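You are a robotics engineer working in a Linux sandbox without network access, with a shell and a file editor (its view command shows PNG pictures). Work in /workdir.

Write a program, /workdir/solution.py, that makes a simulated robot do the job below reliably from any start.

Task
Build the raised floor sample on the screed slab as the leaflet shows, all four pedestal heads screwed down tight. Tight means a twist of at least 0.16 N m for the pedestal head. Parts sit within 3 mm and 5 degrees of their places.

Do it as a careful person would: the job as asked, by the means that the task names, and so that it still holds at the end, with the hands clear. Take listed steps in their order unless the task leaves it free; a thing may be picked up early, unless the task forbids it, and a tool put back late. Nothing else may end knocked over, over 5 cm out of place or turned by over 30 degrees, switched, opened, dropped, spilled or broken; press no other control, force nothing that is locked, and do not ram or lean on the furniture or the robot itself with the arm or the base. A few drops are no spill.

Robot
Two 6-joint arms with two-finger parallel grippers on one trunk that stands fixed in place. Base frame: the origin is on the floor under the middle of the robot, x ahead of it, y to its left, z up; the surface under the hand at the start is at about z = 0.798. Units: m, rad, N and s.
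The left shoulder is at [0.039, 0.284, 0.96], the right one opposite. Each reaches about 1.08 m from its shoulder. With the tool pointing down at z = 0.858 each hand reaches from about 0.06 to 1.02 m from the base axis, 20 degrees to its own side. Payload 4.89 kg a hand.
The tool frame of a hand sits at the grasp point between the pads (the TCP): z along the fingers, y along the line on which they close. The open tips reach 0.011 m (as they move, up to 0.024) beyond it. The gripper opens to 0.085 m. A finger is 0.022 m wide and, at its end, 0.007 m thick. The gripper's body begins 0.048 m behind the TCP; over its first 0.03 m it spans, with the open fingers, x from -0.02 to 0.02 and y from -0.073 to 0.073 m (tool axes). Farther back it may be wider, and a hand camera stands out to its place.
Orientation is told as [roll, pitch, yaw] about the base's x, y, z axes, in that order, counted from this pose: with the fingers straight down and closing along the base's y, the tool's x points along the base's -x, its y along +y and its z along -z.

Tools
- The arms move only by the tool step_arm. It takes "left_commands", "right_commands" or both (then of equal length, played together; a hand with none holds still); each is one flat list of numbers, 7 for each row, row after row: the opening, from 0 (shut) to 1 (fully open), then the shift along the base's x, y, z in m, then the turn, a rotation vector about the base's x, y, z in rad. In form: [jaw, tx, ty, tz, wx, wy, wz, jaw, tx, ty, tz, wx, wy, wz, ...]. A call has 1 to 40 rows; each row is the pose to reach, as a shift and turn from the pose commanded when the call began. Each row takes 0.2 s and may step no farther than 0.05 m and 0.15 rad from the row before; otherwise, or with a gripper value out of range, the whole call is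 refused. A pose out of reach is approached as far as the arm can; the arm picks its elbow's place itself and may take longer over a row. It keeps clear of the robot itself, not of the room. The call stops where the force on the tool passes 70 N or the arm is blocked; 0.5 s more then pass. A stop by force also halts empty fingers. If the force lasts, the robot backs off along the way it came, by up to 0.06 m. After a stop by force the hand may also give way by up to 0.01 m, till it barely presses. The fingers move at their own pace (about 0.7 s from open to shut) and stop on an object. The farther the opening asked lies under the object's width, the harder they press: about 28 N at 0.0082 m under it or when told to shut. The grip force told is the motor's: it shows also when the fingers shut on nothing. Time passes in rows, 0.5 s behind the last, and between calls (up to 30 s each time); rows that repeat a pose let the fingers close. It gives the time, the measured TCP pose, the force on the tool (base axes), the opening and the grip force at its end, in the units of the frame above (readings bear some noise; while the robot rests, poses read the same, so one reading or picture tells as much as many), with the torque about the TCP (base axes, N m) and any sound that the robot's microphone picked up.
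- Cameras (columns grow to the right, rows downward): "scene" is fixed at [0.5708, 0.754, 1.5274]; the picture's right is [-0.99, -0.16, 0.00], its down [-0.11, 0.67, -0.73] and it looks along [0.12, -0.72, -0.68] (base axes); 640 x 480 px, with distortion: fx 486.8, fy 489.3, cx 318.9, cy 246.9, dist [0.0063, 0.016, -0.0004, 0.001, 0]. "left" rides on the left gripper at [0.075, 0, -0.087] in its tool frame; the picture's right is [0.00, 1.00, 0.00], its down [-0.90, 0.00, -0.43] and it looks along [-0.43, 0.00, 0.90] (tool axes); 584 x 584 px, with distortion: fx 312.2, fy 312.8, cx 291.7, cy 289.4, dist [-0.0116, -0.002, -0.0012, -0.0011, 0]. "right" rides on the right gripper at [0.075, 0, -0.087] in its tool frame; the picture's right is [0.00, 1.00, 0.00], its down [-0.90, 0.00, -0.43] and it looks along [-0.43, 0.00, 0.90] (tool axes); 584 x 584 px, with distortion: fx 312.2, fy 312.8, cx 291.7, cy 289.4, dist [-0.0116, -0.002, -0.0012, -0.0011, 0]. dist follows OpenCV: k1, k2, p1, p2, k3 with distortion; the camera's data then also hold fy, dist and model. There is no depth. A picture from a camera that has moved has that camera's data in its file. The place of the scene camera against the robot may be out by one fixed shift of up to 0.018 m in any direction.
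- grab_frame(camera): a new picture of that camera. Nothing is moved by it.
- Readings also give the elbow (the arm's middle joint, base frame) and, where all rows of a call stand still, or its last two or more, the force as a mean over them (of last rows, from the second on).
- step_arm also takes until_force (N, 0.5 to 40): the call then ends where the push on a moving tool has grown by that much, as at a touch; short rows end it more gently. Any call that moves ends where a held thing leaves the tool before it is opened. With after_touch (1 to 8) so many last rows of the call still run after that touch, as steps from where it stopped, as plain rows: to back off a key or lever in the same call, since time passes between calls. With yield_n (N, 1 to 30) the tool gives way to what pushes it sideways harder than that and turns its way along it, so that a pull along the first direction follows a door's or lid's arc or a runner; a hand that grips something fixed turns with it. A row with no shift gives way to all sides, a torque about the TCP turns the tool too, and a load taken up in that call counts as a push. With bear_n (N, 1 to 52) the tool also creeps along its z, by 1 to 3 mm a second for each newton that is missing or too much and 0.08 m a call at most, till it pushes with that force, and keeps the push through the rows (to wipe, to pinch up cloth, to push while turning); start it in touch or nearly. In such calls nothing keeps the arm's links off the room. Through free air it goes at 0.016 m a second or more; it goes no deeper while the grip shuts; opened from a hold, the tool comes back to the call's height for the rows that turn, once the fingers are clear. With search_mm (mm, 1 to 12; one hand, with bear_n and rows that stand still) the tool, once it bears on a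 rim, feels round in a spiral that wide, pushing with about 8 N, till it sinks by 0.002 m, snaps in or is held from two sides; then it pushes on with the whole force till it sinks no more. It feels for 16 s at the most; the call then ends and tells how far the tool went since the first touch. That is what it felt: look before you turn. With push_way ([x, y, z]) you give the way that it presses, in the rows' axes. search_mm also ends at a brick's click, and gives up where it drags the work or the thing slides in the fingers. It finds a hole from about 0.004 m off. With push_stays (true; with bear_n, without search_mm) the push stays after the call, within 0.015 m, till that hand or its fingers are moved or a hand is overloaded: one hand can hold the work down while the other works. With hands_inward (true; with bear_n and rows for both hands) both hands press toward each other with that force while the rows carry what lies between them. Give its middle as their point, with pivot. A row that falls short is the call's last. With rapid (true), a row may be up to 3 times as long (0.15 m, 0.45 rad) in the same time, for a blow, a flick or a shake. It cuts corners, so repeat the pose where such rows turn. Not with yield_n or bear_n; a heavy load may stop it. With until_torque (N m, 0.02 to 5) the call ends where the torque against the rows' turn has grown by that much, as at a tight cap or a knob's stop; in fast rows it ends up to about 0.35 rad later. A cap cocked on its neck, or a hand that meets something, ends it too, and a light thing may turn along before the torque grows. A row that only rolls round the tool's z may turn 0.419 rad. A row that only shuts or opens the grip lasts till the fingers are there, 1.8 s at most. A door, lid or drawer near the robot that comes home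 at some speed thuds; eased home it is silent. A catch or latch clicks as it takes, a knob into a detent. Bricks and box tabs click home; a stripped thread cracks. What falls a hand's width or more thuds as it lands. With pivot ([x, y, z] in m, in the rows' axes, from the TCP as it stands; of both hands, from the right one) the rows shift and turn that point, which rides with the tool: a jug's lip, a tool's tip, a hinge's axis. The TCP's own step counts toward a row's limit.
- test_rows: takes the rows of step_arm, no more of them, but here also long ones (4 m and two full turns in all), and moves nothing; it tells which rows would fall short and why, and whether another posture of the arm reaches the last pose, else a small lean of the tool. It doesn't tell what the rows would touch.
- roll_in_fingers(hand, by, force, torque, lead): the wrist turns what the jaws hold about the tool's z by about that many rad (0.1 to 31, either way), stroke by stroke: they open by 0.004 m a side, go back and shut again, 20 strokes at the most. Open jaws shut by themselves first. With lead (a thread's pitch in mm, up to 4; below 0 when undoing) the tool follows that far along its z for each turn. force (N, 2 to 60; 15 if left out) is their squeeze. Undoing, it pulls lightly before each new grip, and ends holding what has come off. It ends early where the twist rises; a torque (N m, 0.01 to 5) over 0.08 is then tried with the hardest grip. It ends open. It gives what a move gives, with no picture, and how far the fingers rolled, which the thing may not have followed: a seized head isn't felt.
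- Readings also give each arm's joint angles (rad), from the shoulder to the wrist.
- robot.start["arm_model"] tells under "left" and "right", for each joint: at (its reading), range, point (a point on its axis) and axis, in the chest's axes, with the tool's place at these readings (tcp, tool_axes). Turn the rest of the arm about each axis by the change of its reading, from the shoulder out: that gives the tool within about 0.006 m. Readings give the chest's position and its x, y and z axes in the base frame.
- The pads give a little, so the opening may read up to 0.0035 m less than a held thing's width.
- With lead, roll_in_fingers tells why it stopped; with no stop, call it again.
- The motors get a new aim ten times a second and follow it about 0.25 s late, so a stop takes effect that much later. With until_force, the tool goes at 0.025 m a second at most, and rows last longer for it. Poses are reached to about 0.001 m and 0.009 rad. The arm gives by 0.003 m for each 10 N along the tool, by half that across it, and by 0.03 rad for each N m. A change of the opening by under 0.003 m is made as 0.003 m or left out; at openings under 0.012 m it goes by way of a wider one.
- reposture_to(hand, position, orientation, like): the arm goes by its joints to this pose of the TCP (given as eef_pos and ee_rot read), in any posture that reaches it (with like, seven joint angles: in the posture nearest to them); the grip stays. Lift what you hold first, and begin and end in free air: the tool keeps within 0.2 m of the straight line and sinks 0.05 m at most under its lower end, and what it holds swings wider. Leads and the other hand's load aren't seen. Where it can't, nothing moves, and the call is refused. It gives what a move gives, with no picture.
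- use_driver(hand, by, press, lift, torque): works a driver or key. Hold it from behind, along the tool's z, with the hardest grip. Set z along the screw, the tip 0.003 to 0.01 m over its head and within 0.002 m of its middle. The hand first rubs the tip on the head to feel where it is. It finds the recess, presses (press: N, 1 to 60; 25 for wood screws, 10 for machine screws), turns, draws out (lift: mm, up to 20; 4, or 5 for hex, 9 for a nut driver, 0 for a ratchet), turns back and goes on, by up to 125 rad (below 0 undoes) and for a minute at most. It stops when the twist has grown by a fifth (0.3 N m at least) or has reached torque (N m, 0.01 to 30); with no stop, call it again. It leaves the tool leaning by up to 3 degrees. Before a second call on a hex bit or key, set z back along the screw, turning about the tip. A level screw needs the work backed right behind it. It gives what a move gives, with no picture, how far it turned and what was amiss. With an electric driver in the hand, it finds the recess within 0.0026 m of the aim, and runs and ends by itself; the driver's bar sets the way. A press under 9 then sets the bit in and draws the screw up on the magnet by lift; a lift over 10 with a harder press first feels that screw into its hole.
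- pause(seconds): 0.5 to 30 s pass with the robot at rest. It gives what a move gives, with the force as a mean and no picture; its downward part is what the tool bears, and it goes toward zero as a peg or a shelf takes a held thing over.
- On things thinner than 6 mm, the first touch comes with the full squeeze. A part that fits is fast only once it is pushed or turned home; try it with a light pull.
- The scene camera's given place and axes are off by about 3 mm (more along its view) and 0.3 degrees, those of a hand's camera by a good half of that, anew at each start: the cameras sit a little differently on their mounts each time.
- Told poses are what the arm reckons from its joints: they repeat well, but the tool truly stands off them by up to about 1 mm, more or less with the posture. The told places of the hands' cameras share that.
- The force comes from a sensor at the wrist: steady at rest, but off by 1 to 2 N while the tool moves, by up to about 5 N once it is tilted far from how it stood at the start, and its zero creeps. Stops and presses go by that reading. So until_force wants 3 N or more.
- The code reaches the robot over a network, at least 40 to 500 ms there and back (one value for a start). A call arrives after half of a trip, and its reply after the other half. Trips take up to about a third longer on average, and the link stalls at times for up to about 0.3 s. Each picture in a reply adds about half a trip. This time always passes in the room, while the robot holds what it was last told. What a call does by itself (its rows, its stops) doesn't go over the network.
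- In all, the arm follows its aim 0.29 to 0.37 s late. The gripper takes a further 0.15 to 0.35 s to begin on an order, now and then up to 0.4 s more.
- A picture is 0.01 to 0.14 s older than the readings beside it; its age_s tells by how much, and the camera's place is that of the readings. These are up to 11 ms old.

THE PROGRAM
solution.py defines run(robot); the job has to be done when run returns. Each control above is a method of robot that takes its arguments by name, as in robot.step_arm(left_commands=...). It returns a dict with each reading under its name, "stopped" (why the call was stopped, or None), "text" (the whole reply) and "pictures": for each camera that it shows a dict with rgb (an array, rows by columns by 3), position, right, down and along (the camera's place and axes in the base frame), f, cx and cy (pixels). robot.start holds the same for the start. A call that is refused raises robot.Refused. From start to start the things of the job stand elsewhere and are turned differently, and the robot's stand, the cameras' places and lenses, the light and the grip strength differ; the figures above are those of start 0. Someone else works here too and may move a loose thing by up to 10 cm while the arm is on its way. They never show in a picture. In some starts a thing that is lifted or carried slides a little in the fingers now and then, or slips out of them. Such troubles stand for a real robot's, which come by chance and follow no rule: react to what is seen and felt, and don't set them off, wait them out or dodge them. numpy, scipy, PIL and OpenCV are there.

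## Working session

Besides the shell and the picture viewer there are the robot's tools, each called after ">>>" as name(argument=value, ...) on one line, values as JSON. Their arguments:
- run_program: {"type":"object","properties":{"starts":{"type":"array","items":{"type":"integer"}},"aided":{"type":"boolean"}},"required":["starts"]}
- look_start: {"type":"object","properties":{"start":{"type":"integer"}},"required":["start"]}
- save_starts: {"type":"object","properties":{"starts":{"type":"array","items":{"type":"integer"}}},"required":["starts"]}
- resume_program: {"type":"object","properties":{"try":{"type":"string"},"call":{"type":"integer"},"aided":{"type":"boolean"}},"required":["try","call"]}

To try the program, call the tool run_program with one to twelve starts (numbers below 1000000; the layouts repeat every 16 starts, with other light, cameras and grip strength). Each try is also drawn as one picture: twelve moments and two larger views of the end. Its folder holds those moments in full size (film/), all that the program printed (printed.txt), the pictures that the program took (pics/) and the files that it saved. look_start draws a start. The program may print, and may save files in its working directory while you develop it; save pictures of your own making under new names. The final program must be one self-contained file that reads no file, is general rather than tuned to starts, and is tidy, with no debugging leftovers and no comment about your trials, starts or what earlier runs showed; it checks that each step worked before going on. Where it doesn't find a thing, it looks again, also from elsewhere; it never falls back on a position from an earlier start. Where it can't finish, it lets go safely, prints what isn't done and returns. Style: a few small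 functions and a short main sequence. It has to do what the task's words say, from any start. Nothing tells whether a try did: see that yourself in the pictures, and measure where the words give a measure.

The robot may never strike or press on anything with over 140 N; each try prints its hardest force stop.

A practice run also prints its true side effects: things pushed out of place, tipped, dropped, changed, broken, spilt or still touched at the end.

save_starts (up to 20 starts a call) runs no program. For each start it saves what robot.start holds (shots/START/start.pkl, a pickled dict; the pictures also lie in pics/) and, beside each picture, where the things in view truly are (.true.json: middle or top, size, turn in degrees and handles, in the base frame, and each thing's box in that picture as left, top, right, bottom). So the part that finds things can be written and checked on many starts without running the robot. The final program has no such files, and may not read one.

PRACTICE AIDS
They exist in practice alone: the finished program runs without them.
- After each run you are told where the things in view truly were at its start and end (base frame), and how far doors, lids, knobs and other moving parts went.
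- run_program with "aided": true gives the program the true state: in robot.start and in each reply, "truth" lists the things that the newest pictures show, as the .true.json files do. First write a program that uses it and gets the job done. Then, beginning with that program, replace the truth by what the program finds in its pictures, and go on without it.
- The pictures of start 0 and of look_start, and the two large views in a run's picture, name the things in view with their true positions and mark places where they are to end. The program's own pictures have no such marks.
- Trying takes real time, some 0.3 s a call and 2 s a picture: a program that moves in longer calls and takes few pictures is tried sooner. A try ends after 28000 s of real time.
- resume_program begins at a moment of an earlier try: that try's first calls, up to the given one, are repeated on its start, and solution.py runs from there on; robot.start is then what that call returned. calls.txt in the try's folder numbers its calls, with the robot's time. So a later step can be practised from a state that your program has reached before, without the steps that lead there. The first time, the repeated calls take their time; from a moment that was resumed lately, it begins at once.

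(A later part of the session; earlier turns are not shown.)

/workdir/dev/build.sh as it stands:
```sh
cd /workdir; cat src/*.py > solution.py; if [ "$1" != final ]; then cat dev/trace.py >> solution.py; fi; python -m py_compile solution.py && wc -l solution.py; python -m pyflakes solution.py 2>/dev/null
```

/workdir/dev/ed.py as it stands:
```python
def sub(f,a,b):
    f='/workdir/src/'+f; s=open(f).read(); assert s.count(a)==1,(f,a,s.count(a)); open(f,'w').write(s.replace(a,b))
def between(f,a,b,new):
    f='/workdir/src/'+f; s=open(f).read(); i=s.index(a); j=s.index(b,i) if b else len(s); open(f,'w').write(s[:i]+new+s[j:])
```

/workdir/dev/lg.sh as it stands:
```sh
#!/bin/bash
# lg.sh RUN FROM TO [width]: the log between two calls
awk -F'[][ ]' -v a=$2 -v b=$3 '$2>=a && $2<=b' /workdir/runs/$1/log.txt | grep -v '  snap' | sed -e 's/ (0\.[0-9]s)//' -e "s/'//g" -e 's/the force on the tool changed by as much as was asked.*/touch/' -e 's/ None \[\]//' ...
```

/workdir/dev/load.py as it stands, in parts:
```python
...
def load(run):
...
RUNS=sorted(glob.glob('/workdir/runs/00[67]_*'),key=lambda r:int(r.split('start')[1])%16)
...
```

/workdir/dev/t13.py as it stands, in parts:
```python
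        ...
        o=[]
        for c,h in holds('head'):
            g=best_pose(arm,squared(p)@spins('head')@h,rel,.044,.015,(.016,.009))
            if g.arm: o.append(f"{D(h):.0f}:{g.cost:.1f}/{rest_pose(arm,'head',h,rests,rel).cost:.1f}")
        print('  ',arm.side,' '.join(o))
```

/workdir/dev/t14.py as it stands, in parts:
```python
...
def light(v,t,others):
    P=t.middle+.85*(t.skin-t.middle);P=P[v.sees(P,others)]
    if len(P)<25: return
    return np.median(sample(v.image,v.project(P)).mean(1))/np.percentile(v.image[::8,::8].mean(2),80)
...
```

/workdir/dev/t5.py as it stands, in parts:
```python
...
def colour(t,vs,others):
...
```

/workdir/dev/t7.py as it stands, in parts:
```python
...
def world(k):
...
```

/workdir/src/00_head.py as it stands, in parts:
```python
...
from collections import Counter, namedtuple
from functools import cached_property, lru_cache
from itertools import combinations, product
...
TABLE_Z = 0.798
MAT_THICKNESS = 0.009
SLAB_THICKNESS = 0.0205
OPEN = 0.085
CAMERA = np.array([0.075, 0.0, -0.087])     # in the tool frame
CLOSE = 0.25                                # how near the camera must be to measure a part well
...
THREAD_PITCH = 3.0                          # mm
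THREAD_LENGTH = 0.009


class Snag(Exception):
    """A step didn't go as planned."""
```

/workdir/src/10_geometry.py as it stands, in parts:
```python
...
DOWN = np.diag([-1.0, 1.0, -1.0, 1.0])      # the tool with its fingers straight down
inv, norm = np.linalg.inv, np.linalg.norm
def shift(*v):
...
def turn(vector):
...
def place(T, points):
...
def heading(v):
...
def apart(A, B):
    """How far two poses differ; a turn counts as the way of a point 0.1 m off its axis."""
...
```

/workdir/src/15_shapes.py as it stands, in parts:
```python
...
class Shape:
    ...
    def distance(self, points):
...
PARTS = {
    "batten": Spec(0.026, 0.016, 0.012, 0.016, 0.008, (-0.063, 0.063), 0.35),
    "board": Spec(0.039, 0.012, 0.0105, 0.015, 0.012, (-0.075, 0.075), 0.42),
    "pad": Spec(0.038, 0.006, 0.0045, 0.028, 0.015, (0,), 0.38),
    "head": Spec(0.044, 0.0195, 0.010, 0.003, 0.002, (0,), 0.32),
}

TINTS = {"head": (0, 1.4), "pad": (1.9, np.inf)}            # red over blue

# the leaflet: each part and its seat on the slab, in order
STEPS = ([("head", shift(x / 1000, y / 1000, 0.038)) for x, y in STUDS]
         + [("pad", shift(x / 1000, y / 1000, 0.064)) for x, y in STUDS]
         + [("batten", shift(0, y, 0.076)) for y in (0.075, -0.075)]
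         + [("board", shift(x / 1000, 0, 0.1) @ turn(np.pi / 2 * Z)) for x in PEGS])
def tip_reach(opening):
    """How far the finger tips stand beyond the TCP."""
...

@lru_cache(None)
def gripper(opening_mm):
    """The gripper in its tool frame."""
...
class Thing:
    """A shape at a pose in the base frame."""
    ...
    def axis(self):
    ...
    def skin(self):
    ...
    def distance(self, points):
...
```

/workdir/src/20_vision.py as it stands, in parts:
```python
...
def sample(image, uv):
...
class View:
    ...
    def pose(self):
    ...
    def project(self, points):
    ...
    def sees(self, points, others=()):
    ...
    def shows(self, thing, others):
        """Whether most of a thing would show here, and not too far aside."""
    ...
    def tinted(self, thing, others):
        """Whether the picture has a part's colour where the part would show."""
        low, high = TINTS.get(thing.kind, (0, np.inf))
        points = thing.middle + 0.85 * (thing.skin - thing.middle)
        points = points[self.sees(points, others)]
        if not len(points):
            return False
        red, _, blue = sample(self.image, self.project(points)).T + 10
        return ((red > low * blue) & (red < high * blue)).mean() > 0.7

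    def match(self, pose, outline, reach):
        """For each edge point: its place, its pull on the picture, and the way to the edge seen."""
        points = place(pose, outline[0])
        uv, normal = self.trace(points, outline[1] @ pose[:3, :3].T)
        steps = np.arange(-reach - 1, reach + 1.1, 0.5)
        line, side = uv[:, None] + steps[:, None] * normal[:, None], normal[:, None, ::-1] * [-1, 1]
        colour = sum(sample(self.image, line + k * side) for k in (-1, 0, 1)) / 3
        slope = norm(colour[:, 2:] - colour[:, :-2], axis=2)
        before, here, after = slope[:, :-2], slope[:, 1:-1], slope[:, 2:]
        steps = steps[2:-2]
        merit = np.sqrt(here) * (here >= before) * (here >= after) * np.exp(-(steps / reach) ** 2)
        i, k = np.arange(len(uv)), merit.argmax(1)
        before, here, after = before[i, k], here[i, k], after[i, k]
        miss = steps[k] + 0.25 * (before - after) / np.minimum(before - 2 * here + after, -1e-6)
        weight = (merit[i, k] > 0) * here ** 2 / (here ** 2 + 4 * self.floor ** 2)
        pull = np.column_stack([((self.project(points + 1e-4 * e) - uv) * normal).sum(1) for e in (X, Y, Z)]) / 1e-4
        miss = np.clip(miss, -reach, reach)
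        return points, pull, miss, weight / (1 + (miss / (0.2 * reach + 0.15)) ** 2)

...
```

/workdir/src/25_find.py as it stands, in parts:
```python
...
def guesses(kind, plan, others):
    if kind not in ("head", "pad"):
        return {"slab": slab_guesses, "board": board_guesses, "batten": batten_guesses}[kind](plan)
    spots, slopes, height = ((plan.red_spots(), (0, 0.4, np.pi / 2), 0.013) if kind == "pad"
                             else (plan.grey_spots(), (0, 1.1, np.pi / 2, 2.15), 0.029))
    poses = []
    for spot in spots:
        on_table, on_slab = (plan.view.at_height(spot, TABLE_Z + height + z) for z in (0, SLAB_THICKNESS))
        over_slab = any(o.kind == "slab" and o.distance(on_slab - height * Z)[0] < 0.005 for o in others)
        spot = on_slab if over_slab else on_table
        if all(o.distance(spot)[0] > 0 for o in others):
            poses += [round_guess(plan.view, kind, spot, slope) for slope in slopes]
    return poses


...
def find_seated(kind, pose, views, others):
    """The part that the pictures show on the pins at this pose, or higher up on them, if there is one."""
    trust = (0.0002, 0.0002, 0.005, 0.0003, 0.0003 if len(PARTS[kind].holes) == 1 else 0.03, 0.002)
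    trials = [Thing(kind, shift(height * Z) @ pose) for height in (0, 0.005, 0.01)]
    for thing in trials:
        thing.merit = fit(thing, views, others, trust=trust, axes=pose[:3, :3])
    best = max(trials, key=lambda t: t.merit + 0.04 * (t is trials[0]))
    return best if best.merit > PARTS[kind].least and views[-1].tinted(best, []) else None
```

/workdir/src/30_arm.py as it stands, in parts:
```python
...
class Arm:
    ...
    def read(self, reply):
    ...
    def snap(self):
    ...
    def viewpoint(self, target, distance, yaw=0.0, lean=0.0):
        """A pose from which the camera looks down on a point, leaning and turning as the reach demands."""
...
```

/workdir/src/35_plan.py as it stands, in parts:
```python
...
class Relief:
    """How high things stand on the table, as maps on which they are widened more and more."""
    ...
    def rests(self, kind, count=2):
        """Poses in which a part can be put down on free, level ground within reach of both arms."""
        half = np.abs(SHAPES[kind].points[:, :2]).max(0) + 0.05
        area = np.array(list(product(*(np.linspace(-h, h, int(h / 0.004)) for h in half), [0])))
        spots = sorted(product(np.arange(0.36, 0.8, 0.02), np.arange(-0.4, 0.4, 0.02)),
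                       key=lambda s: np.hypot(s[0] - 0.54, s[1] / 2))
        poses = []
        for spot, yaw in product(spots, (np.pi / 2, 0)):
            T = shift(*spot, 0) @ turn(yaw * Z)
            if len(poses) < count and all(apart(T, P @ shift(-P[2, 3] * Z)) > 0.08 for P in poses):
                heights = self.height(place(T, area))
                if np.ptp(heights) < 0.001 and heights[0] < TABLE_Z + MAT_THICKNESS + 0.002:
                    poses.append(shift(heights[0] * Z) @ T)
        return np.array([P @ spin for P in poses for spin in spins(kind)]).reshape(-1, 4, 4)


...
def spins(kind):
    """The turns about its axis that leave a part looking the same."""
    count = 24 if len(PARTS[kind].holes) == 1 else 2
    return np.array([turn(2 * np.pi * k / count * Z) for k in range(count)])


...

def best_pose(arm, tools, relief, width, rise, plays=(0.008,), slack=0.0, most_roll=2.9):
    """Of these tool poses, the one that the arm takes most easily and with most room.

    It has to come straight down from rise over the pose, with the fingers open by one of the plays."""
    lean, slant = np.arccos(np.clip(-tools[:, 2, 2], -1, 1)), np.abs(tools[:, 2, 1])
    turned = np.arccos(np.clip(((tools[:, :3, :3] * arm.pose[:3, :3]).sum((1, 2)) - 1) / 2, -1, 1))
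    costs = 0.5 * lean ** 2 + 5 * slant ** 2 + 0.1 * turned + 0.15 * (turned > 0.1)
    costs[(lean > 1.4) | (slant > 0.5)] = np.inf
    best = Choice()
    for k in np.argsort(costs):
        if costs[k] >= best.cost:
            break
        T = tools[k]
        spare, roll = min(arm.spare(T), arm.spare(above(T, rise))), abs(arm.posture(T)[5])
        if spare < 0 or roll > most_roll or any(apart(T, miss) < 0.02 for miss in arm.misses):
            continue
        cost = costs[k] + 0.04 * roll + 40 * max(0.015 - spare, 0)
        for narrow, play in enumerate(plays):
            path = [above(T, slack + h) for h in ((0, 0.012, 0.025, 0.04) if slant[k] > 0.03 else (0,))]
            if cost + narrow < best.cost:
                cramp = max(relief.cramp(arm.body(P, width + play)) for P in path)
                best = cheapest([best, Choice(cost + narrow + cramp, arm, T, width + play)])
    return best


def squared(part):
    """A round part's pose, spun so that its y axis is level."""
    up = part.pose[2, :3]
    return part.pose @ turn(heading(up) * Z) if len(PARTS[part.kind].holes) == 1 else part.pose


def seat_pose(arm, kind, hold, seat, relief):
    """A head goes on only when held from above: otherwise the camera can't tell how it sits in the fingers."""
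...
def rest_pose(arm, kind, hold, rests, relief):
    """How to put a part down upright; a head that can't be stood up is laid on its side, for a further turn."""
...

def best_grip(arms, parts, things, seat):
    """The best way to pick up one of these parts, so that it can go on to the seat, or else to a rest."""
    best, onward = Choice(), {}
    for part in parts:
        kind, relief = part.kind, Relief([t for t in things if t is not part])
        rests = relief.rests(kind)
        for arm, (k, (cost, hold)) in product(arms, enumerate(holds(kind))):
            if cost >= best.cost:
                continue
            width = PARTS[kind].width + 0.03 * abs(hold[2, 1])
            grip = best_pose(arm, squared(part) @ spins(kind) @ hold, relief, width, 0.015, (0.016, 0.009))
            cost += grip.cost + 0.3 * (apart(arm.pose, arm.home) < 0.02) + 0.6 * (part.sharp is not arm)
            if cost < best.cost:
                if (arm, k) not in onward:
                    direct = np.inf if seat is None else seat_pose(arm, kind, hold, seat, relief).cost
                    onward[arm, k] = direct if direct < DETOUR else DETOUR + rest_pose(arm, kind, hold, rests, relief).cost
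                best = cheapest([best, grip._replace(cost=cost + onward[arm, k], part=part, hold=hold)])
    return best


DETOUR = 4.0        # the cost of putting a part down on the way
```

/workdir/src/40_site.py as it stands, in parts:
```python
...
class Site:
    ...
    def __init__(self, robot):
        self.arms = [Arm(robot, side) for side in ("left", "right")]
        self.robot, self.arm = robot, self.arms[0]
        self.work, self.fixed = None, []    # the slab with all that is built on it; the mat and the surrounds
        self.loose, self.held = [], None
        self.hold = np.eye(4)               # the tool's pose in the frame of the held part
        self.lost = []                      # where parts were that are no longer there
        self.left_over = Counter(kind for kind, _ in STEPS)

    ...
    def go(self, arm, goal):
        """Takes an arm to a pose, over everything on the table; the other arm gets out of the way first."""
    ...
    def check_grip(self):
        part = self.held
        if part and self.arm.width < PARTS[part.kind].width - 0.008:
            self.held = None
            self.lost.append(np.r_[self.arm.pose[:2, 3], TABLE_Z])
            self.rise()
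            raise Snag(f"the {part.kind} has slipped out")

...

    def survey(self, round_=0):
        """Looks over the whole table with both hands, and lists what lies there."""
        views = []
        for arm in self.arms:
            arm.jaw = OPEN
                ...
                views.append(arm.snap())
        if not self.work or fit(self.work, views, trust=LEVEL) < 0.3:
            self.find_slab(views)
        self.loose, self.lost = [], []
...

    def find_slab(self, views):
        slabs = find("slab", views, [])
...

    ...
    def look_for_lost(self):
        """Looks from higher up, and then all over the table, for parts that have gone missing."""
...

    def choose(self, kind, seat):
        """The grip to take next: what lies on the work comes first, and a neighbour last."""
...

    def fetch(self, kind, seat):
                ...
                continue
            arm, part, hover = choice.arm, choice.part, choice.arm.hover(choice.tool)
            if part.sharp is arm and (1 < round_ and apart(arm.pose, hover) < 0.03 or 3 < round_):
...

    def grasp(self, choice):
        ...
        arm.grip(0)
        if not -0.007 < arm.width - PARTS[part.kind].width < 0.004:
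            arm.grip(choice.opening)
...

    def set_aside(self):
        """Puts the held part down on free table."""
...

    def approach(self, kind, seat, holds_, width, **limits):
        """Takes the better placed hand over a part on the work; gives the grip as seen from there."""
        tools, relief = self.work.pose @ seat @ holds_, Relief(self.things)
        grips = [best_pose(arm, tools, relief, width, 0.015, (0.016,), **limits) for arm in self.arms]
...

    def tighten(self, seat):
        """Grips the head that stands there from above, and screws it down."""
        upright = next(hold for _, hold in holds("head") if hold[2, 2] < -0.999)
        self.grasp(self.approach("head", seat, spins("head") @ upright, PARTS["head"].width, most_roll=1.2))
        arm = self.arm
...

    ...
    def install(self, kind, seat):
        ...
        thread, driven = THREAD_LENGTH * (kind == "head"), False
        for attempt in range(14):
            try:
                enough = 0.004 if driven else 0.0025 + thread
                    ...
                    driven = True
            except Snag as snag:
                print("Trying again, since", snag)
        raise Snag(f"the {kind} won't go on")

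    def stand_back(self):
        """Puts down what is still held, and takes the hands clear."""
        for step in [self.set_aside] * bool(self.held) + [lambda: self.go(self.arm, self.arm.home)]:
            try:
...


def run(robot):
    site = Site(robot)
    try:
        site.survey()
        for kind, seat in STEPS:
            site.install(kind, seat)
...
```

```bash
cd /workdir; sed -i 's/v.sees(P,others)/v.sees(P,[o for o in others if o is not t and o.kind not in ("ground","surrounds","mat")])/' dev/t14.py; OMP_NUM_THREADS=1 python dev/t14.py 2>&1 | tail -17
```

```text
0 [0.7  0.77 0.9  1.1  1.44] [0.26 0.27 0.37 0.55 1.38]
1 [0.45 0.56 0.69 0.82 0.89] [0.25 0.26 0.38 0.59 0.93]
2 [0.68 0.76 0.91 1.07 1.21] [0.25 0.27 0.35 0.64 1.28]
3 [0.47 0.58 0.68 0.98 1.07] [0.25 0.27 0.41 0.74 1.04]
4 [0.68 0.72 0.88 1.   1.16] [0.25 0.27 0.35 0.76 1.17]
5 [0.47 0.53 0.66 0.8  0.83] [0.23 0.25 0.35 0.56 1.03]
6 [0.59 0.7  0.88 0.94 1.16] [0.24 0.26 0.36 0.63 0.99]
7 [0.66 0.7  0.92 0.97 1.04] [0.26 0.27 0.37 0.72 1.7 ]
8 [0.47 0.5  0.69 0.91 1.26] [0.25 0.26 0.37 0.67 0.96]
9 [0.51 0.63 0.82 0.93 1.06] [0.25 0.27 0.38 0.78 1.3 ]
10 [0.53 0.61 0.74 0.87 1.  ] [0.24 0.26 0.35 0.72 1.12]
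11 [0.6  0.66 0.85 0.98 1.14] [0.27 0.29 0.39 0.56 1.14]
12 [0.39 0.53 0.68 0.93 1.08] [0.25 0.26 0.39 0.61 0.76]
13 [0.46 0.53 0.7  0.83 0.9 ] [0.24 0.25 0.37 0.75 1.58]
14 [0.47 0.7  0.76 0.99 1.08] [0.25 0.26 0.38 0.71 1.24]
15 [0.65 0.69 0.86 1.14 1.22] [0.23 0.27 0.4  0.83 1.54]
```

```bash
cd /workdir; cat > dev/t14.py <<'E'
exec(open('dev/t7.py').read().split("D=lambda")[0])
def light(v,t,others):
    P=t.middle+.85*(t.skin-t.middle);P=P[v.sees(P,[o for o in others if o is not t and o.kind not in ("ground","surrounds","mat")])]
    c=sample(v.image,v.project(P));red,_,blue=c.T+10
    l=c.mean(1)/np.percentile(v.image[::8,::8].mean(2),80)
    return [((l>x)&(red<1.4*blue)).mean()>.7 for x in (0,.28,.31,.34,.37)]
pos=[];neg=[]
for k in range(16):
    th=world(k);vs,arms,tr=load(RUNS[k])
    for v in vs:
        pos+=[light(v,t,th) for t in th if t.kind=='head' and v.shows(t,th)]
        neg+=[light(v,t,[]) for _,s in STEPS[:4] for t in [Thing('head',th[0].pose@s)] if v.shows(t,[])]
print(len(pos),np.mean(pos,0).round(3),len(neg),np.mean(neg,0).round(3))
E
OMP_NUM_THREADS=1 python dev/t14.py 2>&1 | tail -3
```

```text
339 [0.997 0.994 0.994 0.994 0.979] 770 [0.988 0.534 0.47  0.4   0.304]
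```

```bash
cd /workdir; cat > my/e1.py <<'E'
exec(open('/workdir/dev/ed.py').read())
sub('00_head.py','from functools import','from contextlib import contextmanager\nfrom functools import')
sub('00_head.py','''    """A step didn't go as planned."""
''','''    """A step didn't go as planned."""


@contextmanager
def tolerating_snags():
    try:
        yield
    except Snag as snag:
        print("Snag:", snag)
''')
sub('00_head.py','OPEN = 0.085\n','OPEN, EMPTY = 0.085, 0.003                  # the widest opening; under the other, nothing is held\n')
sub('00_head.py','THREAD_LENGTH = 0.009\n','THREAD_LENGTH = 0.009\nDETOUR = 4.0                                # the cost of putting a part down on the way\n')
sub('15_shapes.py','TINTS = {"head": (0, 1.4), "pad": (1.9, np.inf)}            # red over blue\n',
'''HEAD_PIN = PARTS["head"]._replace(width=0.008, hub=0.042, bite=0.007)       # a grip for tight places

# the range of red over blue, and the least brightness
TINTS = {"head": (0, 1.4, 0.33), "pad": (1.9, np.inf, 0)}
''')
sub('20_vision.py','low, high = TINTS.get(thing.kind, (0, np.inf))','low, high, least = TINTS.get(thing.kind, (0, np.inf, 0))')
between('20_vision.py','        red, _, blue = sample','    def match','''        colour = sample(self.image, self.project(points))
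        red, _, blue = colour.T + 10
        bright = colour.mean(1) >= least * np.percentile(self.image[::8, ::8].mean(2), 80)
        return (bright & (red > low * blue) & (red < high * blue)).mean() > 0.7

''')
between('35_plan.py','@lru_cache(None)\ndef holds','def best_pose','''def both(*values):
    return sorted({sign * v for v in values for sign in (1, -1)})


Hold = namedtuple("Hold", "cost pose width")        # pose: the tool's, in the part's frame


def make_hold(cost, spec, lean, skew=0.0, along=0.0, floor=-1.0):
    """A way to hold a part that keeps the finger tips at least floor over the part's underside."""
    tip = tip_reach(spec.width)
    corners = np.array(list(product(both(0.011), both(spec.width / 2 + 0.012), [tip])))
    T = shift(along, 0, spec.hub) @ turn(lean * Y) @ turn(skew * X) @ DOWN @ shift((spec.bite - tip) * Z)
    return Hold(cost, shift(max(floor - place(T, corners)[:, 2].min(), 0) * Z) @ T, spec.width)


@lru_cache(None)
def holds(kind):
    """The ways to hold a part, the best first."""
    spec = PARTS[kind]
    if kind == "head":
        ways = ([make_hold(0, spec, lean) for lean in np.radians(np.arange(-150, 151, 7.5))]
                + [make_hold(2, HEAD_PIN, lean) for lean in np.radians(both(*range(30, 91, 10)))])
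    elif kind == "pad":
        ways = [make_hold(min(6 * lean ** 2, 3) + 250 * (floor - 0.0015), spec, lean, floor=floor)
                for lean in both(0, 0.13, 0.26, 0.4, 0.55, 1.0, 1.4) for floor in (0.0015, 0.003, 0.0045)]
    else:
        ways = [make_hold(10 * lean ** 2 + 600 * along ** 2 + 100 * skew ** 2 + 60 * high,
                          spec, lean, skew, along, spec.hub - spec.bite + high)
                for lean in both(0, 0.1, 0.2, 0.35) for along in both(0, 0.02, 0.04)
                for skew, high in [(0, 0.006)] + [(skew, 0) for skew in both(0, 0.08, 0.15, 0.22)]]
    return sorted(ways, key=lambda hold: hold.cost)


Choice = namedtuple("Choice", "cost arm tool opening width part hold", defaults=(np.inf,) + (None,) * 6)


def cheapest(*choices):
    return min(choices, key=lambda choice: choice.cost)


''')
sub('35_plan.py','(slant > 0.5)','(slant > 0.72)')
sub('35_plan.py','cheapest([best, Choice(cost + narrow + cramp, arm, T, width + play)])','cheapest(best, Choice(cost + narrow + cramp, arm, T, width + play, width))')
between('35_plan.py','def best_grip',None,'''def best_grip(arms, parts, things, seat=None):
    """The best way to pick up one of these parts, so that it can go on to the seat, or else to a rest."""
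    best = Choice()
    for part in parts:
        kind, relief = part.kind, Relief([t for t in things if t is not part])
        rests = relief.rests(kind)
        for arm, hold in product(arms, holds(kind)):
            if hold.cost >= best.cost:
                continue
            width = hold.width + 0.03 * abs(hold.pose[2, 1])
            grip = best_pose(arm, squared(part) @ spins(kind) @ hold.pose, relief, width, 0.015, (0.016, 0.009))
            cost = hold.cost + grip.cost + 0.3 * (apart(arm.pose, arm.home) < 0.02) + 0.6 * (part.sharp is not arm)
            if cost < best.cost:
                onward = np.inf if seat is None else seat_pose(arm, kind, hold.pose, seat, relief).cost
                if onward > DETOUR and cost + DETOUR < best.cost:
                    onward = DETOUR + rest_pose(arm, kind, hold.pose, rests, relief).cost
                best = cheapest(best, grip._replace(cost=cost + onward, width=hold.width, part=part, hold=hold.pose))
    return best


''')
S='40_site.py'
sub(S,"        self.left_over =","        self.surveys = 0\n        self.left_over =")
sub(S,'if part and self.arm.width < PARTS[part.kind].width - 0.008:','if part and self.arm.width < EMPTY:')
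between(S,'    def survey(','        if not self.work or fit','''    def survey(self):
        """Looks over the whole table with both hands, from other places each time, and lists what lies there."""
        views, near, aside = [], self.surveys % 3, self.surveys % 2
        self.surveys += 1
        for arm in self.arms:
            arm.jaw = OPEN
            for x, y in ((0.48, 0.14), (0.48, 0.42), (0.68, 0.42), (0.88, 0.42), (0.88, 0.14), (0.68, 0.14)):
                target = np.array([x - 0.05 * near, (y - 0.09 * aside) * np.sign(arm.base[1]), TABLE_Z])
                self.go(arm, arm.viewpoint(target, 0.35, 0.7 * near - heading(target - arm.base)))
                views.append(arm.snap())
''')
sub(S,'    def find_slab(','''    def get_bearings(self):
        for _ in range(4):
            with tolerating_snags():
                return self.survey()
        raise Snag("the table can't be surveyed")

    def find_slab(''')
between(S,'    def choose(','            arm, part, hover =','''    def brink(self, part):
        """How far a part would have to roll to drop off the mat, from where it would run on a long way."""
        if abs(part.axis[2]) > 0.2 or part.skin[:, 2].min() < TABLE_Z + MAT_THICKNESS / 2:
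            return np.inf
        mat, steps = self.fixed[0], np.linspace(-0.07, 0.07, 71)
        line = place(inv(mat.pose), part.middle + np.outer(steps, np.cross(part.axis, Z)))
        return min(abs(steps[(abs(line) > mat.shape.halves)[:, :2].any(1)]), default=np.inf)

    def candidates(self, kind):
        """Groups of parts to pick up: what lies on the work, what may roll away, the rest, what is in their way."""
        mine = [p for p in self.loose if p.kind == kind]
        yield from ([p] for p in self.loose if np.abs(place(inv(self.work.pose), p.middle)[:2]).max() < 0.11)
        yield from ([p] for p in sorted(mine, key=self.brink) if self.brink(p) < np.inf)
        yield mine
        for part in mine:
            gaps = {p: p.distance(part.skin).min() for p in self.loose if p.kind != kind}
            near = sorted((p for p in gaps if gaps[p] < 0.045), key=gaps.get)
            if near and best_grip(self.arms, [part], [t for t in self.things if t not in near]).part:
                yield from ([p] for p in near)

    def choose(self, kind, seat):
        """The grip to take next, if there is one."""
        for parts in filter(None, self.candidates(kind)):
            goal = self.work.pose @ seat if parts[0].kind == kind else None
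            choice = best_grip(self.arms, parts, self.things, goal)
            if choice.part:
                return choice
        return None

    def fetch(self, kind, seat):
        """Finds the next part, looks at it from close by and picks it up."""
        last_survey = self.surveys + 2
        for round_ in range(1, 10):
            self.look_for_lost()
            choice = self.choose(kind, seat)
            if not choice and self.surveys >= last_survey:
                break
            if not choice:
                self.survey()
                continue
''')
sub(S,'if not -0.007 < arm.width - PARTS[part.kind].width < 0.004:','if not max(choice.width - 0.007, EMPTY) < arm.width < choice.width + 0.004:')
sub(S,'def approach(self, kind, seat, holds_, width, **limits):','def approach(self, kind, seat, poses, width, **limits):')
sub(S,'seat @ holds_,','seat @ poses,')
sub(S,'upright = next(hold for _, hold in holds("head") if hold[2, 2] < -0.999)','upright = make_hold(0, PARTS["head"], 0).pose')
sub(S,'''spins("head") @ upright, PARTS["head"].width,''','''spins("head") @ upright, PARTS["head"].width,''')
sub(S,'''        for attempt in range(14):
            try:''','''        for attempt in range(10):
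            with tolerating_snags():''')
sub(S,'''            except Snag as snag:
                print("Trying again, since", snag)
''','')
between(S,'        for step in [self.set_aside]','def run(','''        with tolerating_snags():
            if self.held:
                self.set_aside()
        with tolerating_snags():
            self.go(self.arm, self.arm.home)


''')
sub(S,'        site.survey()\n','        site.get_bearings()\n')
E
python my/e1.py && sed -i 's/for c,h in holds/for c,h,w in holds/; s/rel,.044,.015/rel,w,.015/; s/{D(h):.0f}:/{"P" if c else ""}{D(h):.0f}:/' dev/t13.py && bash dev/build.sh && OMP_NUM_THREADS=1 python dev/t13.py
```

```text
1440 solution.py
```

```bash
cd /workdir; echo true >> dev/build.sh; time OMP_NUM_THREADS=1 python dev/t13.py
```

```text
(5, (0.826, -0.238)) axis [-0.38 -0.93  0.01] rests [[0.36, 0.0, 0.8], [0.36, 0.0, 0.8]] best 8.092843888893553
   left P90:1.8/4.0 P80:2.3/4.2 P80:2.3/4.2 P90:1.7/4.0
   right P90:0.4/4.0 P80:0.4/4.2 P70:0.5/4.3 P60:0.6/0.9 P50:0.7/0.7 P40:0.8/0.5 P30:1.0/0.4 P40:0.7/0.5 P50:0.6/0.6 P60:0.5/0.8 P70:0.4/1.1 P80:0.3/4.2 P90:0.3/4.0
(8, (0.759, 0.059), (0.735, 0.076)) axis [ 0.57  0.82 -0.  ] rests [[0.6, -0.16, 0.81], [0.6, -0.16, 0.81]] best 8.078332115811897
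   left P90:0.3/4.0 P80:0.3/4.2 P70:0.4/4.3 P60:0.4/0.8 P50:0.6/0.6 P40:0.7/0.5 P30:1.5/0.4 P40:1.9/0.5 P50:0.7/0.7 P60:0.6/0.8 P70:0.5/1.2 P80:0.5/4.2 P90:0.4/4.0
   right P90:0.3/4.0 P80:0.4/4.2 P70:3.1/4.3 P80:0.6/4.2 P90:0.5/4.0
(12, (0.815, 0.064), (0.78, 0.064)) axis [-0.   -1.    0.02] rests [[0.42, 0.0, 0.8], [0.42, 0.0, 0.8]] best 11.963101932570014
   left P90:2.7/4.0 P80:2.8/4.2 P80:2.8/4.2 P90:2.8/4.0
   right P80:3.0/4.2 P70:4.3/4.3 P60:4.4/0.9 P50:4.5/0.7 P40:4.6/0.5 P40:4.6/0.5 P50:4.5/0.6 P60:4.3/0.8 P70:4.3/1.1 P80:3.0/4.2
real	0m7.156s
user	0m7.031s
sys	0m0.120s
```

```bash
cd /workdir; cat > my/e2.py <<'E'
exec(open('/workdir/dev/ed.py').read())
sub('15_shapes.py','HEAD_PIN =','ROUND = ("head", "pad")\nHEAD_PIN =')
sub('25_find.py','if kind not in ("head", "pad"):','if kind not in ROUND:')
sub('25_find.py','0.0003 if len(PARTS[kind].holes) == 1 else','0.0003 if kind in ROUND else')
sub('35_plan.py','product(spots, (np.pi / 2, 0)):','product(spots, (0,) if kind in ROUND else (np.pi / 2, 0)):')
sub('35_plan.py','24 if len(PARTS[kind].holes) == 1 else 2','24 if kind in ROUND else 2')
sub('35_plan.py','if len(PARTS[part.kind].holes) == 1 else','if part.kind in ROUND else')
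E
python my/e2.py; bash dev/build.sh; cat > dev/st.sh <<'E'
#!/bin/bash
# st.sh PREFIX: one line a run, and its snags
for r in /workdir/runs/$1*; do echo "$(basename $r) $(tail -1 $r/log.txt) grasps $(grep -c '\] grasp' $r/log.txt) asides $(grep -c 'set_aside done' $r/log.txt) surveys $(grep -c '\] survey' $r/log.txt) push $(grep -c push_home $r/log.txt) pin $(grep -c 'grasp w 0.00' $r/log.txt) notheld $(grep -c 'NOT AS' $r/log.txt) $(grep -o 'heard: [a-z, ]*' $r/log.txt | sort | uniq -c | tr -s ' \n' ' ')"; grep "SNAG\|Error" $r/log.txt | cut -c1-110 | head -6 | sed 's/^/     /'; done
E
chmod +x dev/st.sh
```

```text
1441 solution.py
```

>>> run_program(starts=[53,56,60,57,58,65], aided=true)

```text
start 53: the program ran to its end; ended at 1097 s after 368 calls; force stops 0; side effects: none; picture: runs/013_start53/film.png
truly, at the start (base frame, m): rubber pad middle [0.502, -0.349, 0.804], turned 176.0 degrees; rubber pad middle [0.719, -0.244, 0.813], turned 78.0 degrees; rubber pad middle [0.66, -0.323, 0.813], turned 6.0 degrees; rubber pad middle [0.774, 0.0, 0.813], turned -76.0 degrees; pegged batten middle [0.602, -0.106, 0.826], turned -90.0 degrees; pegged batten middle [0.602, -0.162, 0.826], turned -90.0 degrees; drilled floorboard middle [0.487, 0.302, 0.814], turned -90.0 degrees; drilled floorboard middle [0.557, 0.385, 0.814], turned -91.0 degrees; drilled floorboard middle [0.629, 0.353, 0.814], turned 83.0 degrees; drilled floorboard middle [0.694, 0.302, 0.814], turned -90.0 degrees; drilled floorboard middle [0.796, 0.364, 0.814], turned -100.0 degrees; pedestal head middle [0.452, 0.02, 0.829], turned -13.0 degrees; pedestal head middle [0.826, -0.238, 0.829], turned 68.0 degrees; pedestal head middle [0.764, -0.125, 0.829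], turned -79.0 degrees; pedestal head middle [0.747, -0.343, 0.82], turned -70.0 degrees; screed slab middle [0.602, 0.05, 0.832], turned -90.0 degrees
truly, at the end (base frame, m): rubber pad middle [0.539, -0.025, 0.877], turned 170.0 degrees; rubber pad middle [0.538, 0.124, 0.877], turned 0.0 degrees; pegged batten middle [0.602, 0.124, 0.903], turned -90.0 degrees; pegged batten middle [0.602, -0.025, 0.903], turned -90.0 degrees; drilled floorboard middle [0.602, 0.05, 0.915], turned -90.0 degrees; drilled floorboard middle [0.644, 0.049, 0.915], turned -90.0 degrees; drilled floorboard middle [0.518, 0.05, 0.915], turned 90.0 degrees; drilled floorboard middle [0.56, 0.049, 0.915], turned -90.0 degrees; drilled floorboard middle [0.686, 0.05, 0.915], turned -90.0 degrees; pedestal head middle [0.539, -0.025, 0.872], turned -104.0 degrees; pedestal head middle [0.539, 0.125, 0.872], turned -49.0 degrees
The floor sample is built.

start 56: the program ran to its end; ended at 1151 s after 380 calls; force stops 0; side effects: none; picture: runs/013_start56/film.png
truly, at the start (base frame, m): rubber pad middle [0.497, -0.227, 0.813], turned 106.0 degrees; rubber pad middle [0.735, -0.194, 0.813], turned -10.0 degrees; rubber pad middle [0.818, -0.158, 0.813], turned -123.0 degrees; rubber pad middle [0.805, -0.036, 0.813], turned -5.0 degrees; pegged batten middle [0.602, -0.006, 0.826], turned -90.0 degrees; pegged batten middle [0.624, -0.061, 0.826], turned 89.0 degrees; drilled floorboard middle [0.469, 0.464, 0.814], turned 102.0 degrees; drilled floorboard middle [0.556, 0.402, 0.814], turned -90.0 degrees; drilled floorboard middle [0.614, 0.444, 0.814], turned 93.0 degrees; drilled floorboard middle [0.697, 0.454, 0.814], turned 95.0 degrees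; drilled floorboard middle [0.782, 0.488, 0.814], turned 83.0 degrees; pedestal head middle [0.759, 0.059, 0.829], turned -124.0 degrees; pedestal head middle [0.577, -0.126, 0.834], turned -90.0 degrees; pedestal head middle [0.803, -0.327, 0.82], turned 86.0 degrees; pedestal head middle [0.75, 0.151, 0.829], turned -4.0 degrees; screed slab middle [0.602, 0.15, 0.832], turned -90.0 degrees
truly, at the end (base frame, m): rubber pad middle [0.54, 0.226, 0.877], turned -17.0 degrees; rubber pad middle [0.539, 0.076, 0.877], turned -108.0 degrees; pegged batten middle [0.603, 0.225, 0.903], turned -91.0 degrees; pegged batten middle [0.602, 0.075, 0.903], turned 90.0 degrees; drilled floorboard middle [0.603, 0.151, 0.915], turned 90.0 degrees; drilled floorboard middle [0.56, 0.151, 0.915], turned -90.0 degrees; drilled floorboard middle [0.519, 0.151, 0.915], turned 89.0 degrees; drilled floorboard middle [0.644, 0.151, 0.915], turned 90.0 degrees; drilled floorboard middle [0.686, 0.15, 0.915], turned 90.0 degrees; pedestal head middle [0.54, 0.225, 0.872], turned 89.0 degrees; pedestal head middle [0.666, 0.224, 0.872], turned -78.0 degrees; pedestal head middle [0.539, 0.075, 0.872], turned 50.0 degrees
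The floor sample is built.

start 60: the program ran to its end; ended at 1215 s after 443 calls; force stops 0; side effects: none; picture: runs/013_start60/film.png
truly, at the start (base frame, m): rubber pad middle [0.517, -0.243, 0.813], turned 0.0 degrees; rubber pad middle [0.835, -0.065, 0.813], turned 165.0 degrees; rubber pad middle [0.871, -0.289, 0.81], turned -114.0 degrees; rubber pad middle [0.774, -0.199, 0.813], turned 145.0 degrees; pegged batten middle [0.652, -0.056, 0.826], turned -90.0 degrees; pegged batten middle [0.652, -0.112, 0.826], turned -90.0 degrees; drilled floorboard middle [0.503, 0.396, 0.814], turned -112.0 degrees; drilled floorboard middle [0.606, 0.352, 0.814], turned -90.0 degrees; drilled floorboard middle [0.675, 0.352, 0.814], turned -90.0 degrees; drilled floorboard middle [0.744, 0.352, 0.814], turned -90.0 degrees; drilled floorboard middle [0.813, 0.352, 0.814], turned -91.0 degrees; pedestal head middle [0.515, -0.18, 0.829], turned 77.0 degrees; pedestal head middle [0.815, 0.064, 0.829], turned 96.0 degrees; pedestal head middle [0.702, -0.176, 0.834], turned -90.0 degrees; pedestal head middle [0.844, -0.141, 0.829], turned -70.0 degrees; screed slab middle [0.652, 0.1, 0.832], turned -90.0 degrees
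truly, at the end (base frame, m): rubber pad middle [0.589, 0.175, 0.877], turned -168.0 degrees; rubber pad middle [0.586, 0.025, 0.877], turned -123.0 degrees; rubber pad middle [0.711, 0.024, 0.877], turned 136.0 degrees; pegged batten middle [0.652, 0.175, 0.903], turned -91.0 degrees; pegged batten middle [0.649, 0.025, 0.903], turned -91.0 degrees; drilled floorboard middle [0.735, 0.098, 0.915], turned -91.0 degrees; drilled floorboard middle [0.651, 0.1, 0.915], turned -91.0 degrees; drilled floorboard middle [0.693, 0.098, 0.915], turned -91.0 degrees; drilled floorboard middle [0.609, 0.1, 0.915], turned -91.0 degrees; drilled floorboard middle [0.567, 0.101, 0.915], turned -91.0 degrees; pedestal head middle [0.588, 0.176, 0.872], turned 123.0 degrees; pedestal head middle [0.586, 0.026, 0.872], turned 167.0 degrees; pedestal head middle [0.712, 0.024, 0.872], turned -83.0 degrees
Snag: the board has slipped out
The floor sample is built.

start 57: the program ran to its end; ended at 1167 s after 408 calls; force stops 0; side effects: none; picture: runs/013_start57/film.png
truly, at the start (base frame, m): rubber pad middle [0.603, -0.279, 0.813], turned 108.0 degrees; rubber pad middle [0.679, -0.299, 0.804], turned 46.0 degrees; rubber pad middle [0.636, -0.206, 0.813], turned -138.0 degrees; rubber pad middle [0.921, -0.218, 0.813], turned -130.0 degrees; pegged batten middle [0.702, -0.056, 0.826], turned -90.0 degrees; pegged batten middle [0.702, -0.112, 0.826], turned -90.0 degrees; drilled floorboard middle [0.539, 0.172, 0.812], turned 83.0 degrees; drilled floorboard middle [0.656, 0.352, 0.814], turned -90.0 degrees; drilled floorboard middle [0.725, 0.352, 0.814], turned -90.0 degrees; drilled floorboard middle [0.794, 0.352, 0.814], turned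 -90.0 degrees; drilled floorboard middle [0.863, 0.352, 0.814], turned -91.0 degrees; pedestal head middle [0.739, -0.183, 0.829], turned -110.0 degrees; pedestal head middle [0.837, -0.175, 0.829], turned 43.0 degrees; pedestal head middle [0.901, -0.097, 0.829], turned 21.0 degrees; pedestal head middle [0.872, 0.052, 0.829], turned -51.0 degrees; screed slab middle [0.702, 0.1, 0.832], turned -90.0 degrees
truly, at the end (base frame, m): pegged batten middle [0.702, 0.175, 0.903], turned -90.0 degrees; pegged batten middle [0.703, 0.025, 0.903], turned -90.0 degrees; drilled floorboard middle [0.618, 0.099, 0.915], turned 90.0 degrees; drilled floorboard middle [0.786, 0.101, 0.915], turned -90.0 degrees; drilled floorboard middle [0.744, 0.1, 0.915], turned -90.0 degrees; drilled floorboard middle [0.703, 0.101, 0.915], turned -90.0 degrees; drilled floorboard middle [0.661, 0.1, 0.915], turned -90.0 degrees; pedestal head middle [0.639, 0.025, 0.872], turned 140.0 degrees
Snag: the fingers missed the pad
The floor sample is built.

start 58: the program ran to its end; ended at 1113 s after 388 calls; force stops 0; side effects: none; picture: runs/013_start58/film.png
truly, at the start (base frame, m): rubber pad middle [0.596, -0.36, 0.813], turned 178.0 degrees; rubber pad middle [0.847, -0.224, 0.813], turned 84.0 degrees; rubber pad middle [0.78, -0.291, 0.813], turned -2.0 degrees; rubber pad middle [0.883, -0.388, 0.811], turned 157.0 degrees; pegged batten middle [0.695, -0.193, 0.826], turned -119.0 degrees; pegged batten middle [0.907, 0.0, 0.826], turned 179.0 degrees; drilled floorboard middle [0.542, 0.244, 0.811], turned 89.0 degrees; drilled floorboard middle [0.616, 0.261, 0.814], turned -98.0 degrees; drilled floorboard middle [0.736, 0.236,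 0.814], turned 90.0 degrees; drilled floorboard middle [0.794, 0.252, 0.814], turned -90.0 degrees; drilled floorboard middle [0.863, 0.252, 0.814], turned -91.0 degrees; pedestal head middle [0.552, -0.121, 0.829], turned 73.0 degrees; pedestal head middle [0.423, -0.211, 0.816], turned -15.0 degrees; pedestal head middle [0.915, -0.274, 0.829], turned 108.0 degrees; pedestal head middle [0.861, -0.156, 0.829], turned -78.0 degrees; screed slab middle [0.702, 0.0, 0.832], turned -90.0 degrees
truly, at the end (base frame, m): rubber pad middle [0.764, -0.076, 0.877], turned 81.0 degrees; rubber pad middle [0.639, 0.074, 0.877], turned 6.0 degrees; rubber pad middle [0.639, -0.074, 0.877], turned 178.0 degrees; pegged batten middle [0.702, 0.075, 0.903], turned -90.0 degrees; pegged batten middle [0.702, -0.075, 0.903], turned -90.0 degrees; drilled floorboard middle [0.702, 0.0, 0.915], turned 90.0 degrees; drilled floorboard middle [0.786, 0.0, 0.915], turned -90.0 degrees; drilled floorboard middle [0.661, 0.0, 0.915], turned 90.0 degrees; drilled floorboard middle [0.619, 0.0, 0.915], turned -90.0 degrees; drilled floorboard middle [0.744, 0.0, 0.915], turned -90.0 degrees; pedestal head middle [0.639, -0.075, 0.872], turned -146.0 degrees; pedestal head middle [0.765, -0.075, 0.872], turned 92.0 degrees
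The floor sample is built.

start 65: the program ran to its end; ended at 1093 s after 393 calls; force stops 0; side effects: none; picture: runs/013_start65/film.png
truly, at the start (base frame, m): rubber pad middle [0.59, -0.258, 0.809], turned 111.0 degrees; rubber pad middle [0.765, -0.337, 0.811], turned 147.0 degrees; rubber pad middle [0.591, -0.163, 0.81], turned 32.0 degrees; rubber pad middle [0.843, -0.285, 0.813], turned -45.0 degrees; pegged batten middle [0.752, -0.106, 0.826], turned -90.0 degrees; pegged batten middle [0.752, -0.162, 0.826], turned -90.0 degrees; drilled floorboard middle [0.637, 0.302, 0.814], turned -90.0 degrees; drilled floorboard middle [0.706, 0.302, 0.814], turned -90.0 degrees; drilled floorboard middle [0.775, 0.302, 0.814], turned -90.0 degrees; drilled floorboard middle [0.844, 0.302, 0.814], turned -90.0 degrees; drilled floorboard middle [0.936, 0.369, 0.814], turned 101.0 degrees; pedestal head middle [0.704, -0.235, 0.829], turned 25.0 degrees; pedestal head middle [0.94, -0.194, 0.829], turned 129.0 degrees; pedestal head middle [0.962, -0.269, 0.829], turned -40.0 degrees; pedestal head middle [0.958, 0.051, 0.829], turned -102.0 degrees; screed slab middle [0.752, 0.05, 0.832], turned -90.0 degrees
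truly, at the end (base frame, m): rubber pad middle [0.815, 0.126, 0.877], turned 30.0 degrees; rubber pad middle [0.688, 0.125, 0.877], turned -40.0 degrees; pegged batten middle [0.752, 0.125, 0.903], turned -90.0 degrees; pegged batten middle [0.752, -0.025, 0.903], turned -90.0 degrees; drilled floorboard middle [0.71, 0.051, 0.915], turned -90.0 degrees; drilled floorboard middle [0.752, 0.05, 0.915], turned -90.0 degrees; drilled floorboard middle [0.669, 0.05, 0.915], turned -90.0 degrees; drilled floorboard middle [0.794, 0.05, 0.915], turned -90.0 degrees; drilled floorboard middle [0.836, 0.05, 0.915], turned 90.0 degrees; pedestal head middle [0.815, 0.125, 0.872], turned 94.0 degrees; pedestal head middle [0.689, 0.125, 0.872], turned -28.0 degrees; pedestal head middle [0.815, -0.025, 0.872], turned -71.0 degrees
Snag: the pad has slipped out
The floor sample is built.
```

```bash
cd /workdir; dev/st.sh 013
```

```text
013_start53 [368 t1096] END cpu 80 grasps 23 asides 4 surveys 1 push 0 pin 1 notheld 4 
013_start56 [380 t1151] END cpu 91 grasps 23 asides 4 surveys 1 push 0 pin 1 notheld 4 
013_start57 [408 t1167] END cpu 125 grasps 24 asides 5 surveys 1 push 0 pin 2 notheld 5 
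     [263 t912] SNAG in grasp the fingers missed the pad
013_start58 [388 t1113] END cpu 80 grasps 24 asides 5 surveys 1 push 0 pin 0 notheld 5 
013_start60 [443 t1215] END cpu 113 grasps 23 asides 3 surveys 3 push 0 pin 1 notheld 3 
     [337 t1024] SNAG in go the board has slipped out
013_start65 [393 t1094] END cpu 88 grasps 24 asides 4 surveys 1 push 0 pin 0 notheld 4 
     [263 t876] SNAG in go the pad has slipped out
```

```bash
cd /workdir; grep "measure_work" runs/013_start60/log.txt | awk '{print $1,$6,$7,$10}' | tr -d '[,' | awk 'NR==1||($2-a)^2+($3-b)^2>2||($4-c)^2>.3{print; a=$2;b=$3;c=$4}' | tr '\n' ';'; echo; dev/lg.sh 013_start60 328 385 170 | grep -v measure_work | head -40
```

```text
92 651.5 100.2 -0.01;106 650.5 99.4 -0.57;264 651.1 100.9 -1.00;285 650.0 99.7 -0.98;436 651.7 99.5 -1.19;
[328 t1006] find_seated 0.88 err [-0.9, 0.2, -0.6] tilt 0/0
[328 t1006] inspect height -0.1
[328 t1006] install ======== board {head: 0, pad: 0, batten: 0, board: 3} empty next seat board -0.04 (1.9s)
[328 t1006] choose board left cost 1.1 at [813.0, 351.7, 814.1] tilt 0 lean 0 slant 0.00 open 0.055 hold [0.0, 0.0, 30.3] 
[330 t1010] look {board: 3} lost 0 sharp [board 0.94]
[330 t1010] choose board left cost 0.5 at [812.5, 352.3, 814.1] tilt 0 lean 0 slant 0.00 open 0.055 hold [0.0, 0.0, 30.3]  err [-0.5, 0.3, 0.1] tilt 0/0
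[332 t1016] left {until_force: 5} [812.3, 351.7, 837.1] F [-0.3, 0.4, 0.6] w 0.0551
[333 t1018] grasp w 0.0392 off [-0.2, -0.6, 0.5]
[335 t1020] find_held 0.94 in tool [0.2, 0.3, 23.8] axis [-0.01  0.01 -1.  ] w 0.0392 err [-0.3, 0.2, -0.9] tilt 1/0
[336 t1023] left {} [657.8, 107.1, 976.4] F [0.1, 0.3, -0.1] w 0.0 stopped in row 10 (left hand): the held thing left the tool; the commanded pose is now the []
[337 t1024] SNAG in go the board has slipped out
[338 t1024] find_seated NOTHING
[340 t1029] find_seated NOTHING
[342 t1033] find_seated NOTHING
[342 t1033] inspect height None (1.1s)
[344 t1037] look {board: 2} lost 1 sharp []
[346 t1041] look {board: 2} lost 1 sharp []
[371 t1078] survey slab [650.3, 100.1, 807.2] {board: 2} (6.7s)
[371 t1078] choose board left cost 2.0 at [605.5, 352.5, 814.0] tilt 0 lean 0 slant 0.01 open 0.055 hold [0.0, 0.0, 30.3] 
[374 t1093] look {board: 2} lost 0 sharp [board 0.93]
[374 t1093] choose board left cost 0.5 at [605.6, 352.6, 814.0] tilt 0 lean 0 slant 0.00 open 0.055 hold [0.0, 0.0, 30.3]  err [-0.4, 0.6, 0.0] tilt 0/0
[376 t1099] left {until_force: 5} [605.2, 352.2, 836.2] F [-0.1, 0.3, 0.5] w 0.0551
[377 t1101] grasp w 0.0389 off [-0.4, -0.3, -0.4]
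[379 t1102] find_held 0.91 in tool [0.3, 0.4, 22.6] axis [-0. -0. -1.] w 0.0389 err [-0.1, 0.7, 0.1] tilt 0/0
[381 t1106] find_held 0.92 in tool [0.3, 0.5, 22.9] axis [-0.01  0.01 -1.  ] w 0.0389 err [-0.6, 1.0, -0.7] tilt 1/0
[382 t1110] left {until_force: 5} [650.8, 99.3, 944.6] F [-0.4, 0.1, 1.2] w 0.0389 stopped in row 11 (left hand): touch
[383 t1112] left {bear_n: 6, push_way: [0, 0, -1]} [650.9, 99.3, 944.6] F [-0.8, 0.8, 5.5] w 0.0389
[384 t1112] find_held 0.94 in tool [0.3, 0.4, 22.6] axis [-0.01  0.   -1.  ] w 0.0389 err [-0.4, 0.9, -1.0] tilt 0/0
[384 t1112] misfit board [0.6, 7.8]
```

```bash
cd /workdir; dev/lg.sh 013_start57 255 275 170 | grep -v "measure_work\|find_seated"; echo; dev/lg.sh 013_start65 255 275 170 | grep -v "measure_work\|find_seated"
```

```text
[255 t898] set_on done
[256 t898] inspect height -1.2
[256 t898] install ======== pad {head: 0, pad: 2, batten: 2, board: 5} empty next seat pad 0.00 (1.3s)
[256 t898] choose pad left cost 0.8 at [669.9, -297.1, 815.5] tilt 0 lean 8 slant 0.00 open 0.054 hold [-2.4, 0.0, 25.6]  err [-9.1, 1.9, 11.5] tilt 0/0
[258 t901] look {pad: 2, batten: 2, board: 5} lost 0 sharp [pad 0.53]
[258 t901] choose pad left cost 0.4 at [671.5, -295.4, 815.5] tilt 0 lean 8 slant -0.00 open 0.054 hold [-2.4, 0.0, 25.6]  err [-7.5, 3.6, 11.5] tilt 0/0
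[260 t907] left {until_force: 5} [669.5, -293.3, 835.5] F [-0.7, 0.8, 0.0] w 0.0536
[263 t912] SNAG in grasp the fingers missed the pad
[268 t920] inspect height None
[271 t926] look {pad: 2, batten: 2, board: 5} lost 1 sharp [] (1.7s)
[271 t926] choose pad right cost 0.6 at [920.5, -220.0, 812.5] tilt 0 lean 0 slant -0.00 open 0.054 hold [0.0, 0.0, 24.4] 
[273 t931] look {pad: 2, batten: 2, board: 5} lost 0 sharp [pad 0.91]
[273 t931] choose pad right cost 0.2 at [921.2, -219.4, 812.5] tilt 0 lean 0 slant -0.00 open 0.054 hold [0.0, 0.0, 24.4]  err [0.2, -1.4, -0.5] tilt 0/0
[275 t937] right {until_force: 5} [921.0, -219.2, 831.0] F [0.5, -0.3, 0.1] w 0.0544

[256 t863] look {pad: 1, batten: 2, board: 5} lost 0 sharp [pad 0.86]
[256 t863] choose pad right cost 0.5 at [764.6, -335.9, 809.4] tilt 22 lean 15 slant 0.10 open 0.054 hold [2.4, 0.0, 25.6]  err [-0.4, 2.1, -0.6] tilt 22/21
[258 t869] right {until_force: 5} [765.6, -341.0, 828.7] F [0.1, 0.1, 0.1] w 0.054
[259 t870] grasp w 0.0348 off [0.4, -0.1, 0.4]
[261 t872] find_held 0.78 in tool [0.3, -0.1, 19.7] axis [ 0.14  0.01 -0.99] w 0.0348 err [-0.2, 2.3, -1.1] tilt 22/22
[262 t874] right {} [752.8, -199.1, 945.5] F [0.3, -0.2, 0.5] w 0.0 stopped in row 7 (right hand): the held thing left the tool; the commanded pose is now the []
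[263 t876] SNAG in go the pad has slipped out
[268 t882] inspect height None
[270 t886] look {pad: 1, batten: 2, board: 5} lost 1 sharp [] (2.4s)
[270 t886] choose pad right cost 0.6 at [756.6, -262.0, 812.4] tilt 0 lean 0 slant -0.00 open 0.054 hold [0.0, 0.0, 24.4] 
[272 t890] look {pad: 1, batten: 2, board: 5} lost 0 sharp [pad 0.94]
[272 t890] choose pad right cost 0.0 at [756.9, -261.5, 812.4] tilt 0 lean 0 slant 0.00 open 0.054 hold [0.0, 0.0, 24.4]  err [-0.1, 0.5, -0.6] tilt 0/0
[274 t896] right {until_force: 5} [756.4, -262.3, 830.9] F [-0.6, -0.4, 0.6] w 0.0544
[275 t898] grasp w 0.0344 off [-0.5, -0.8, 0.3]
```

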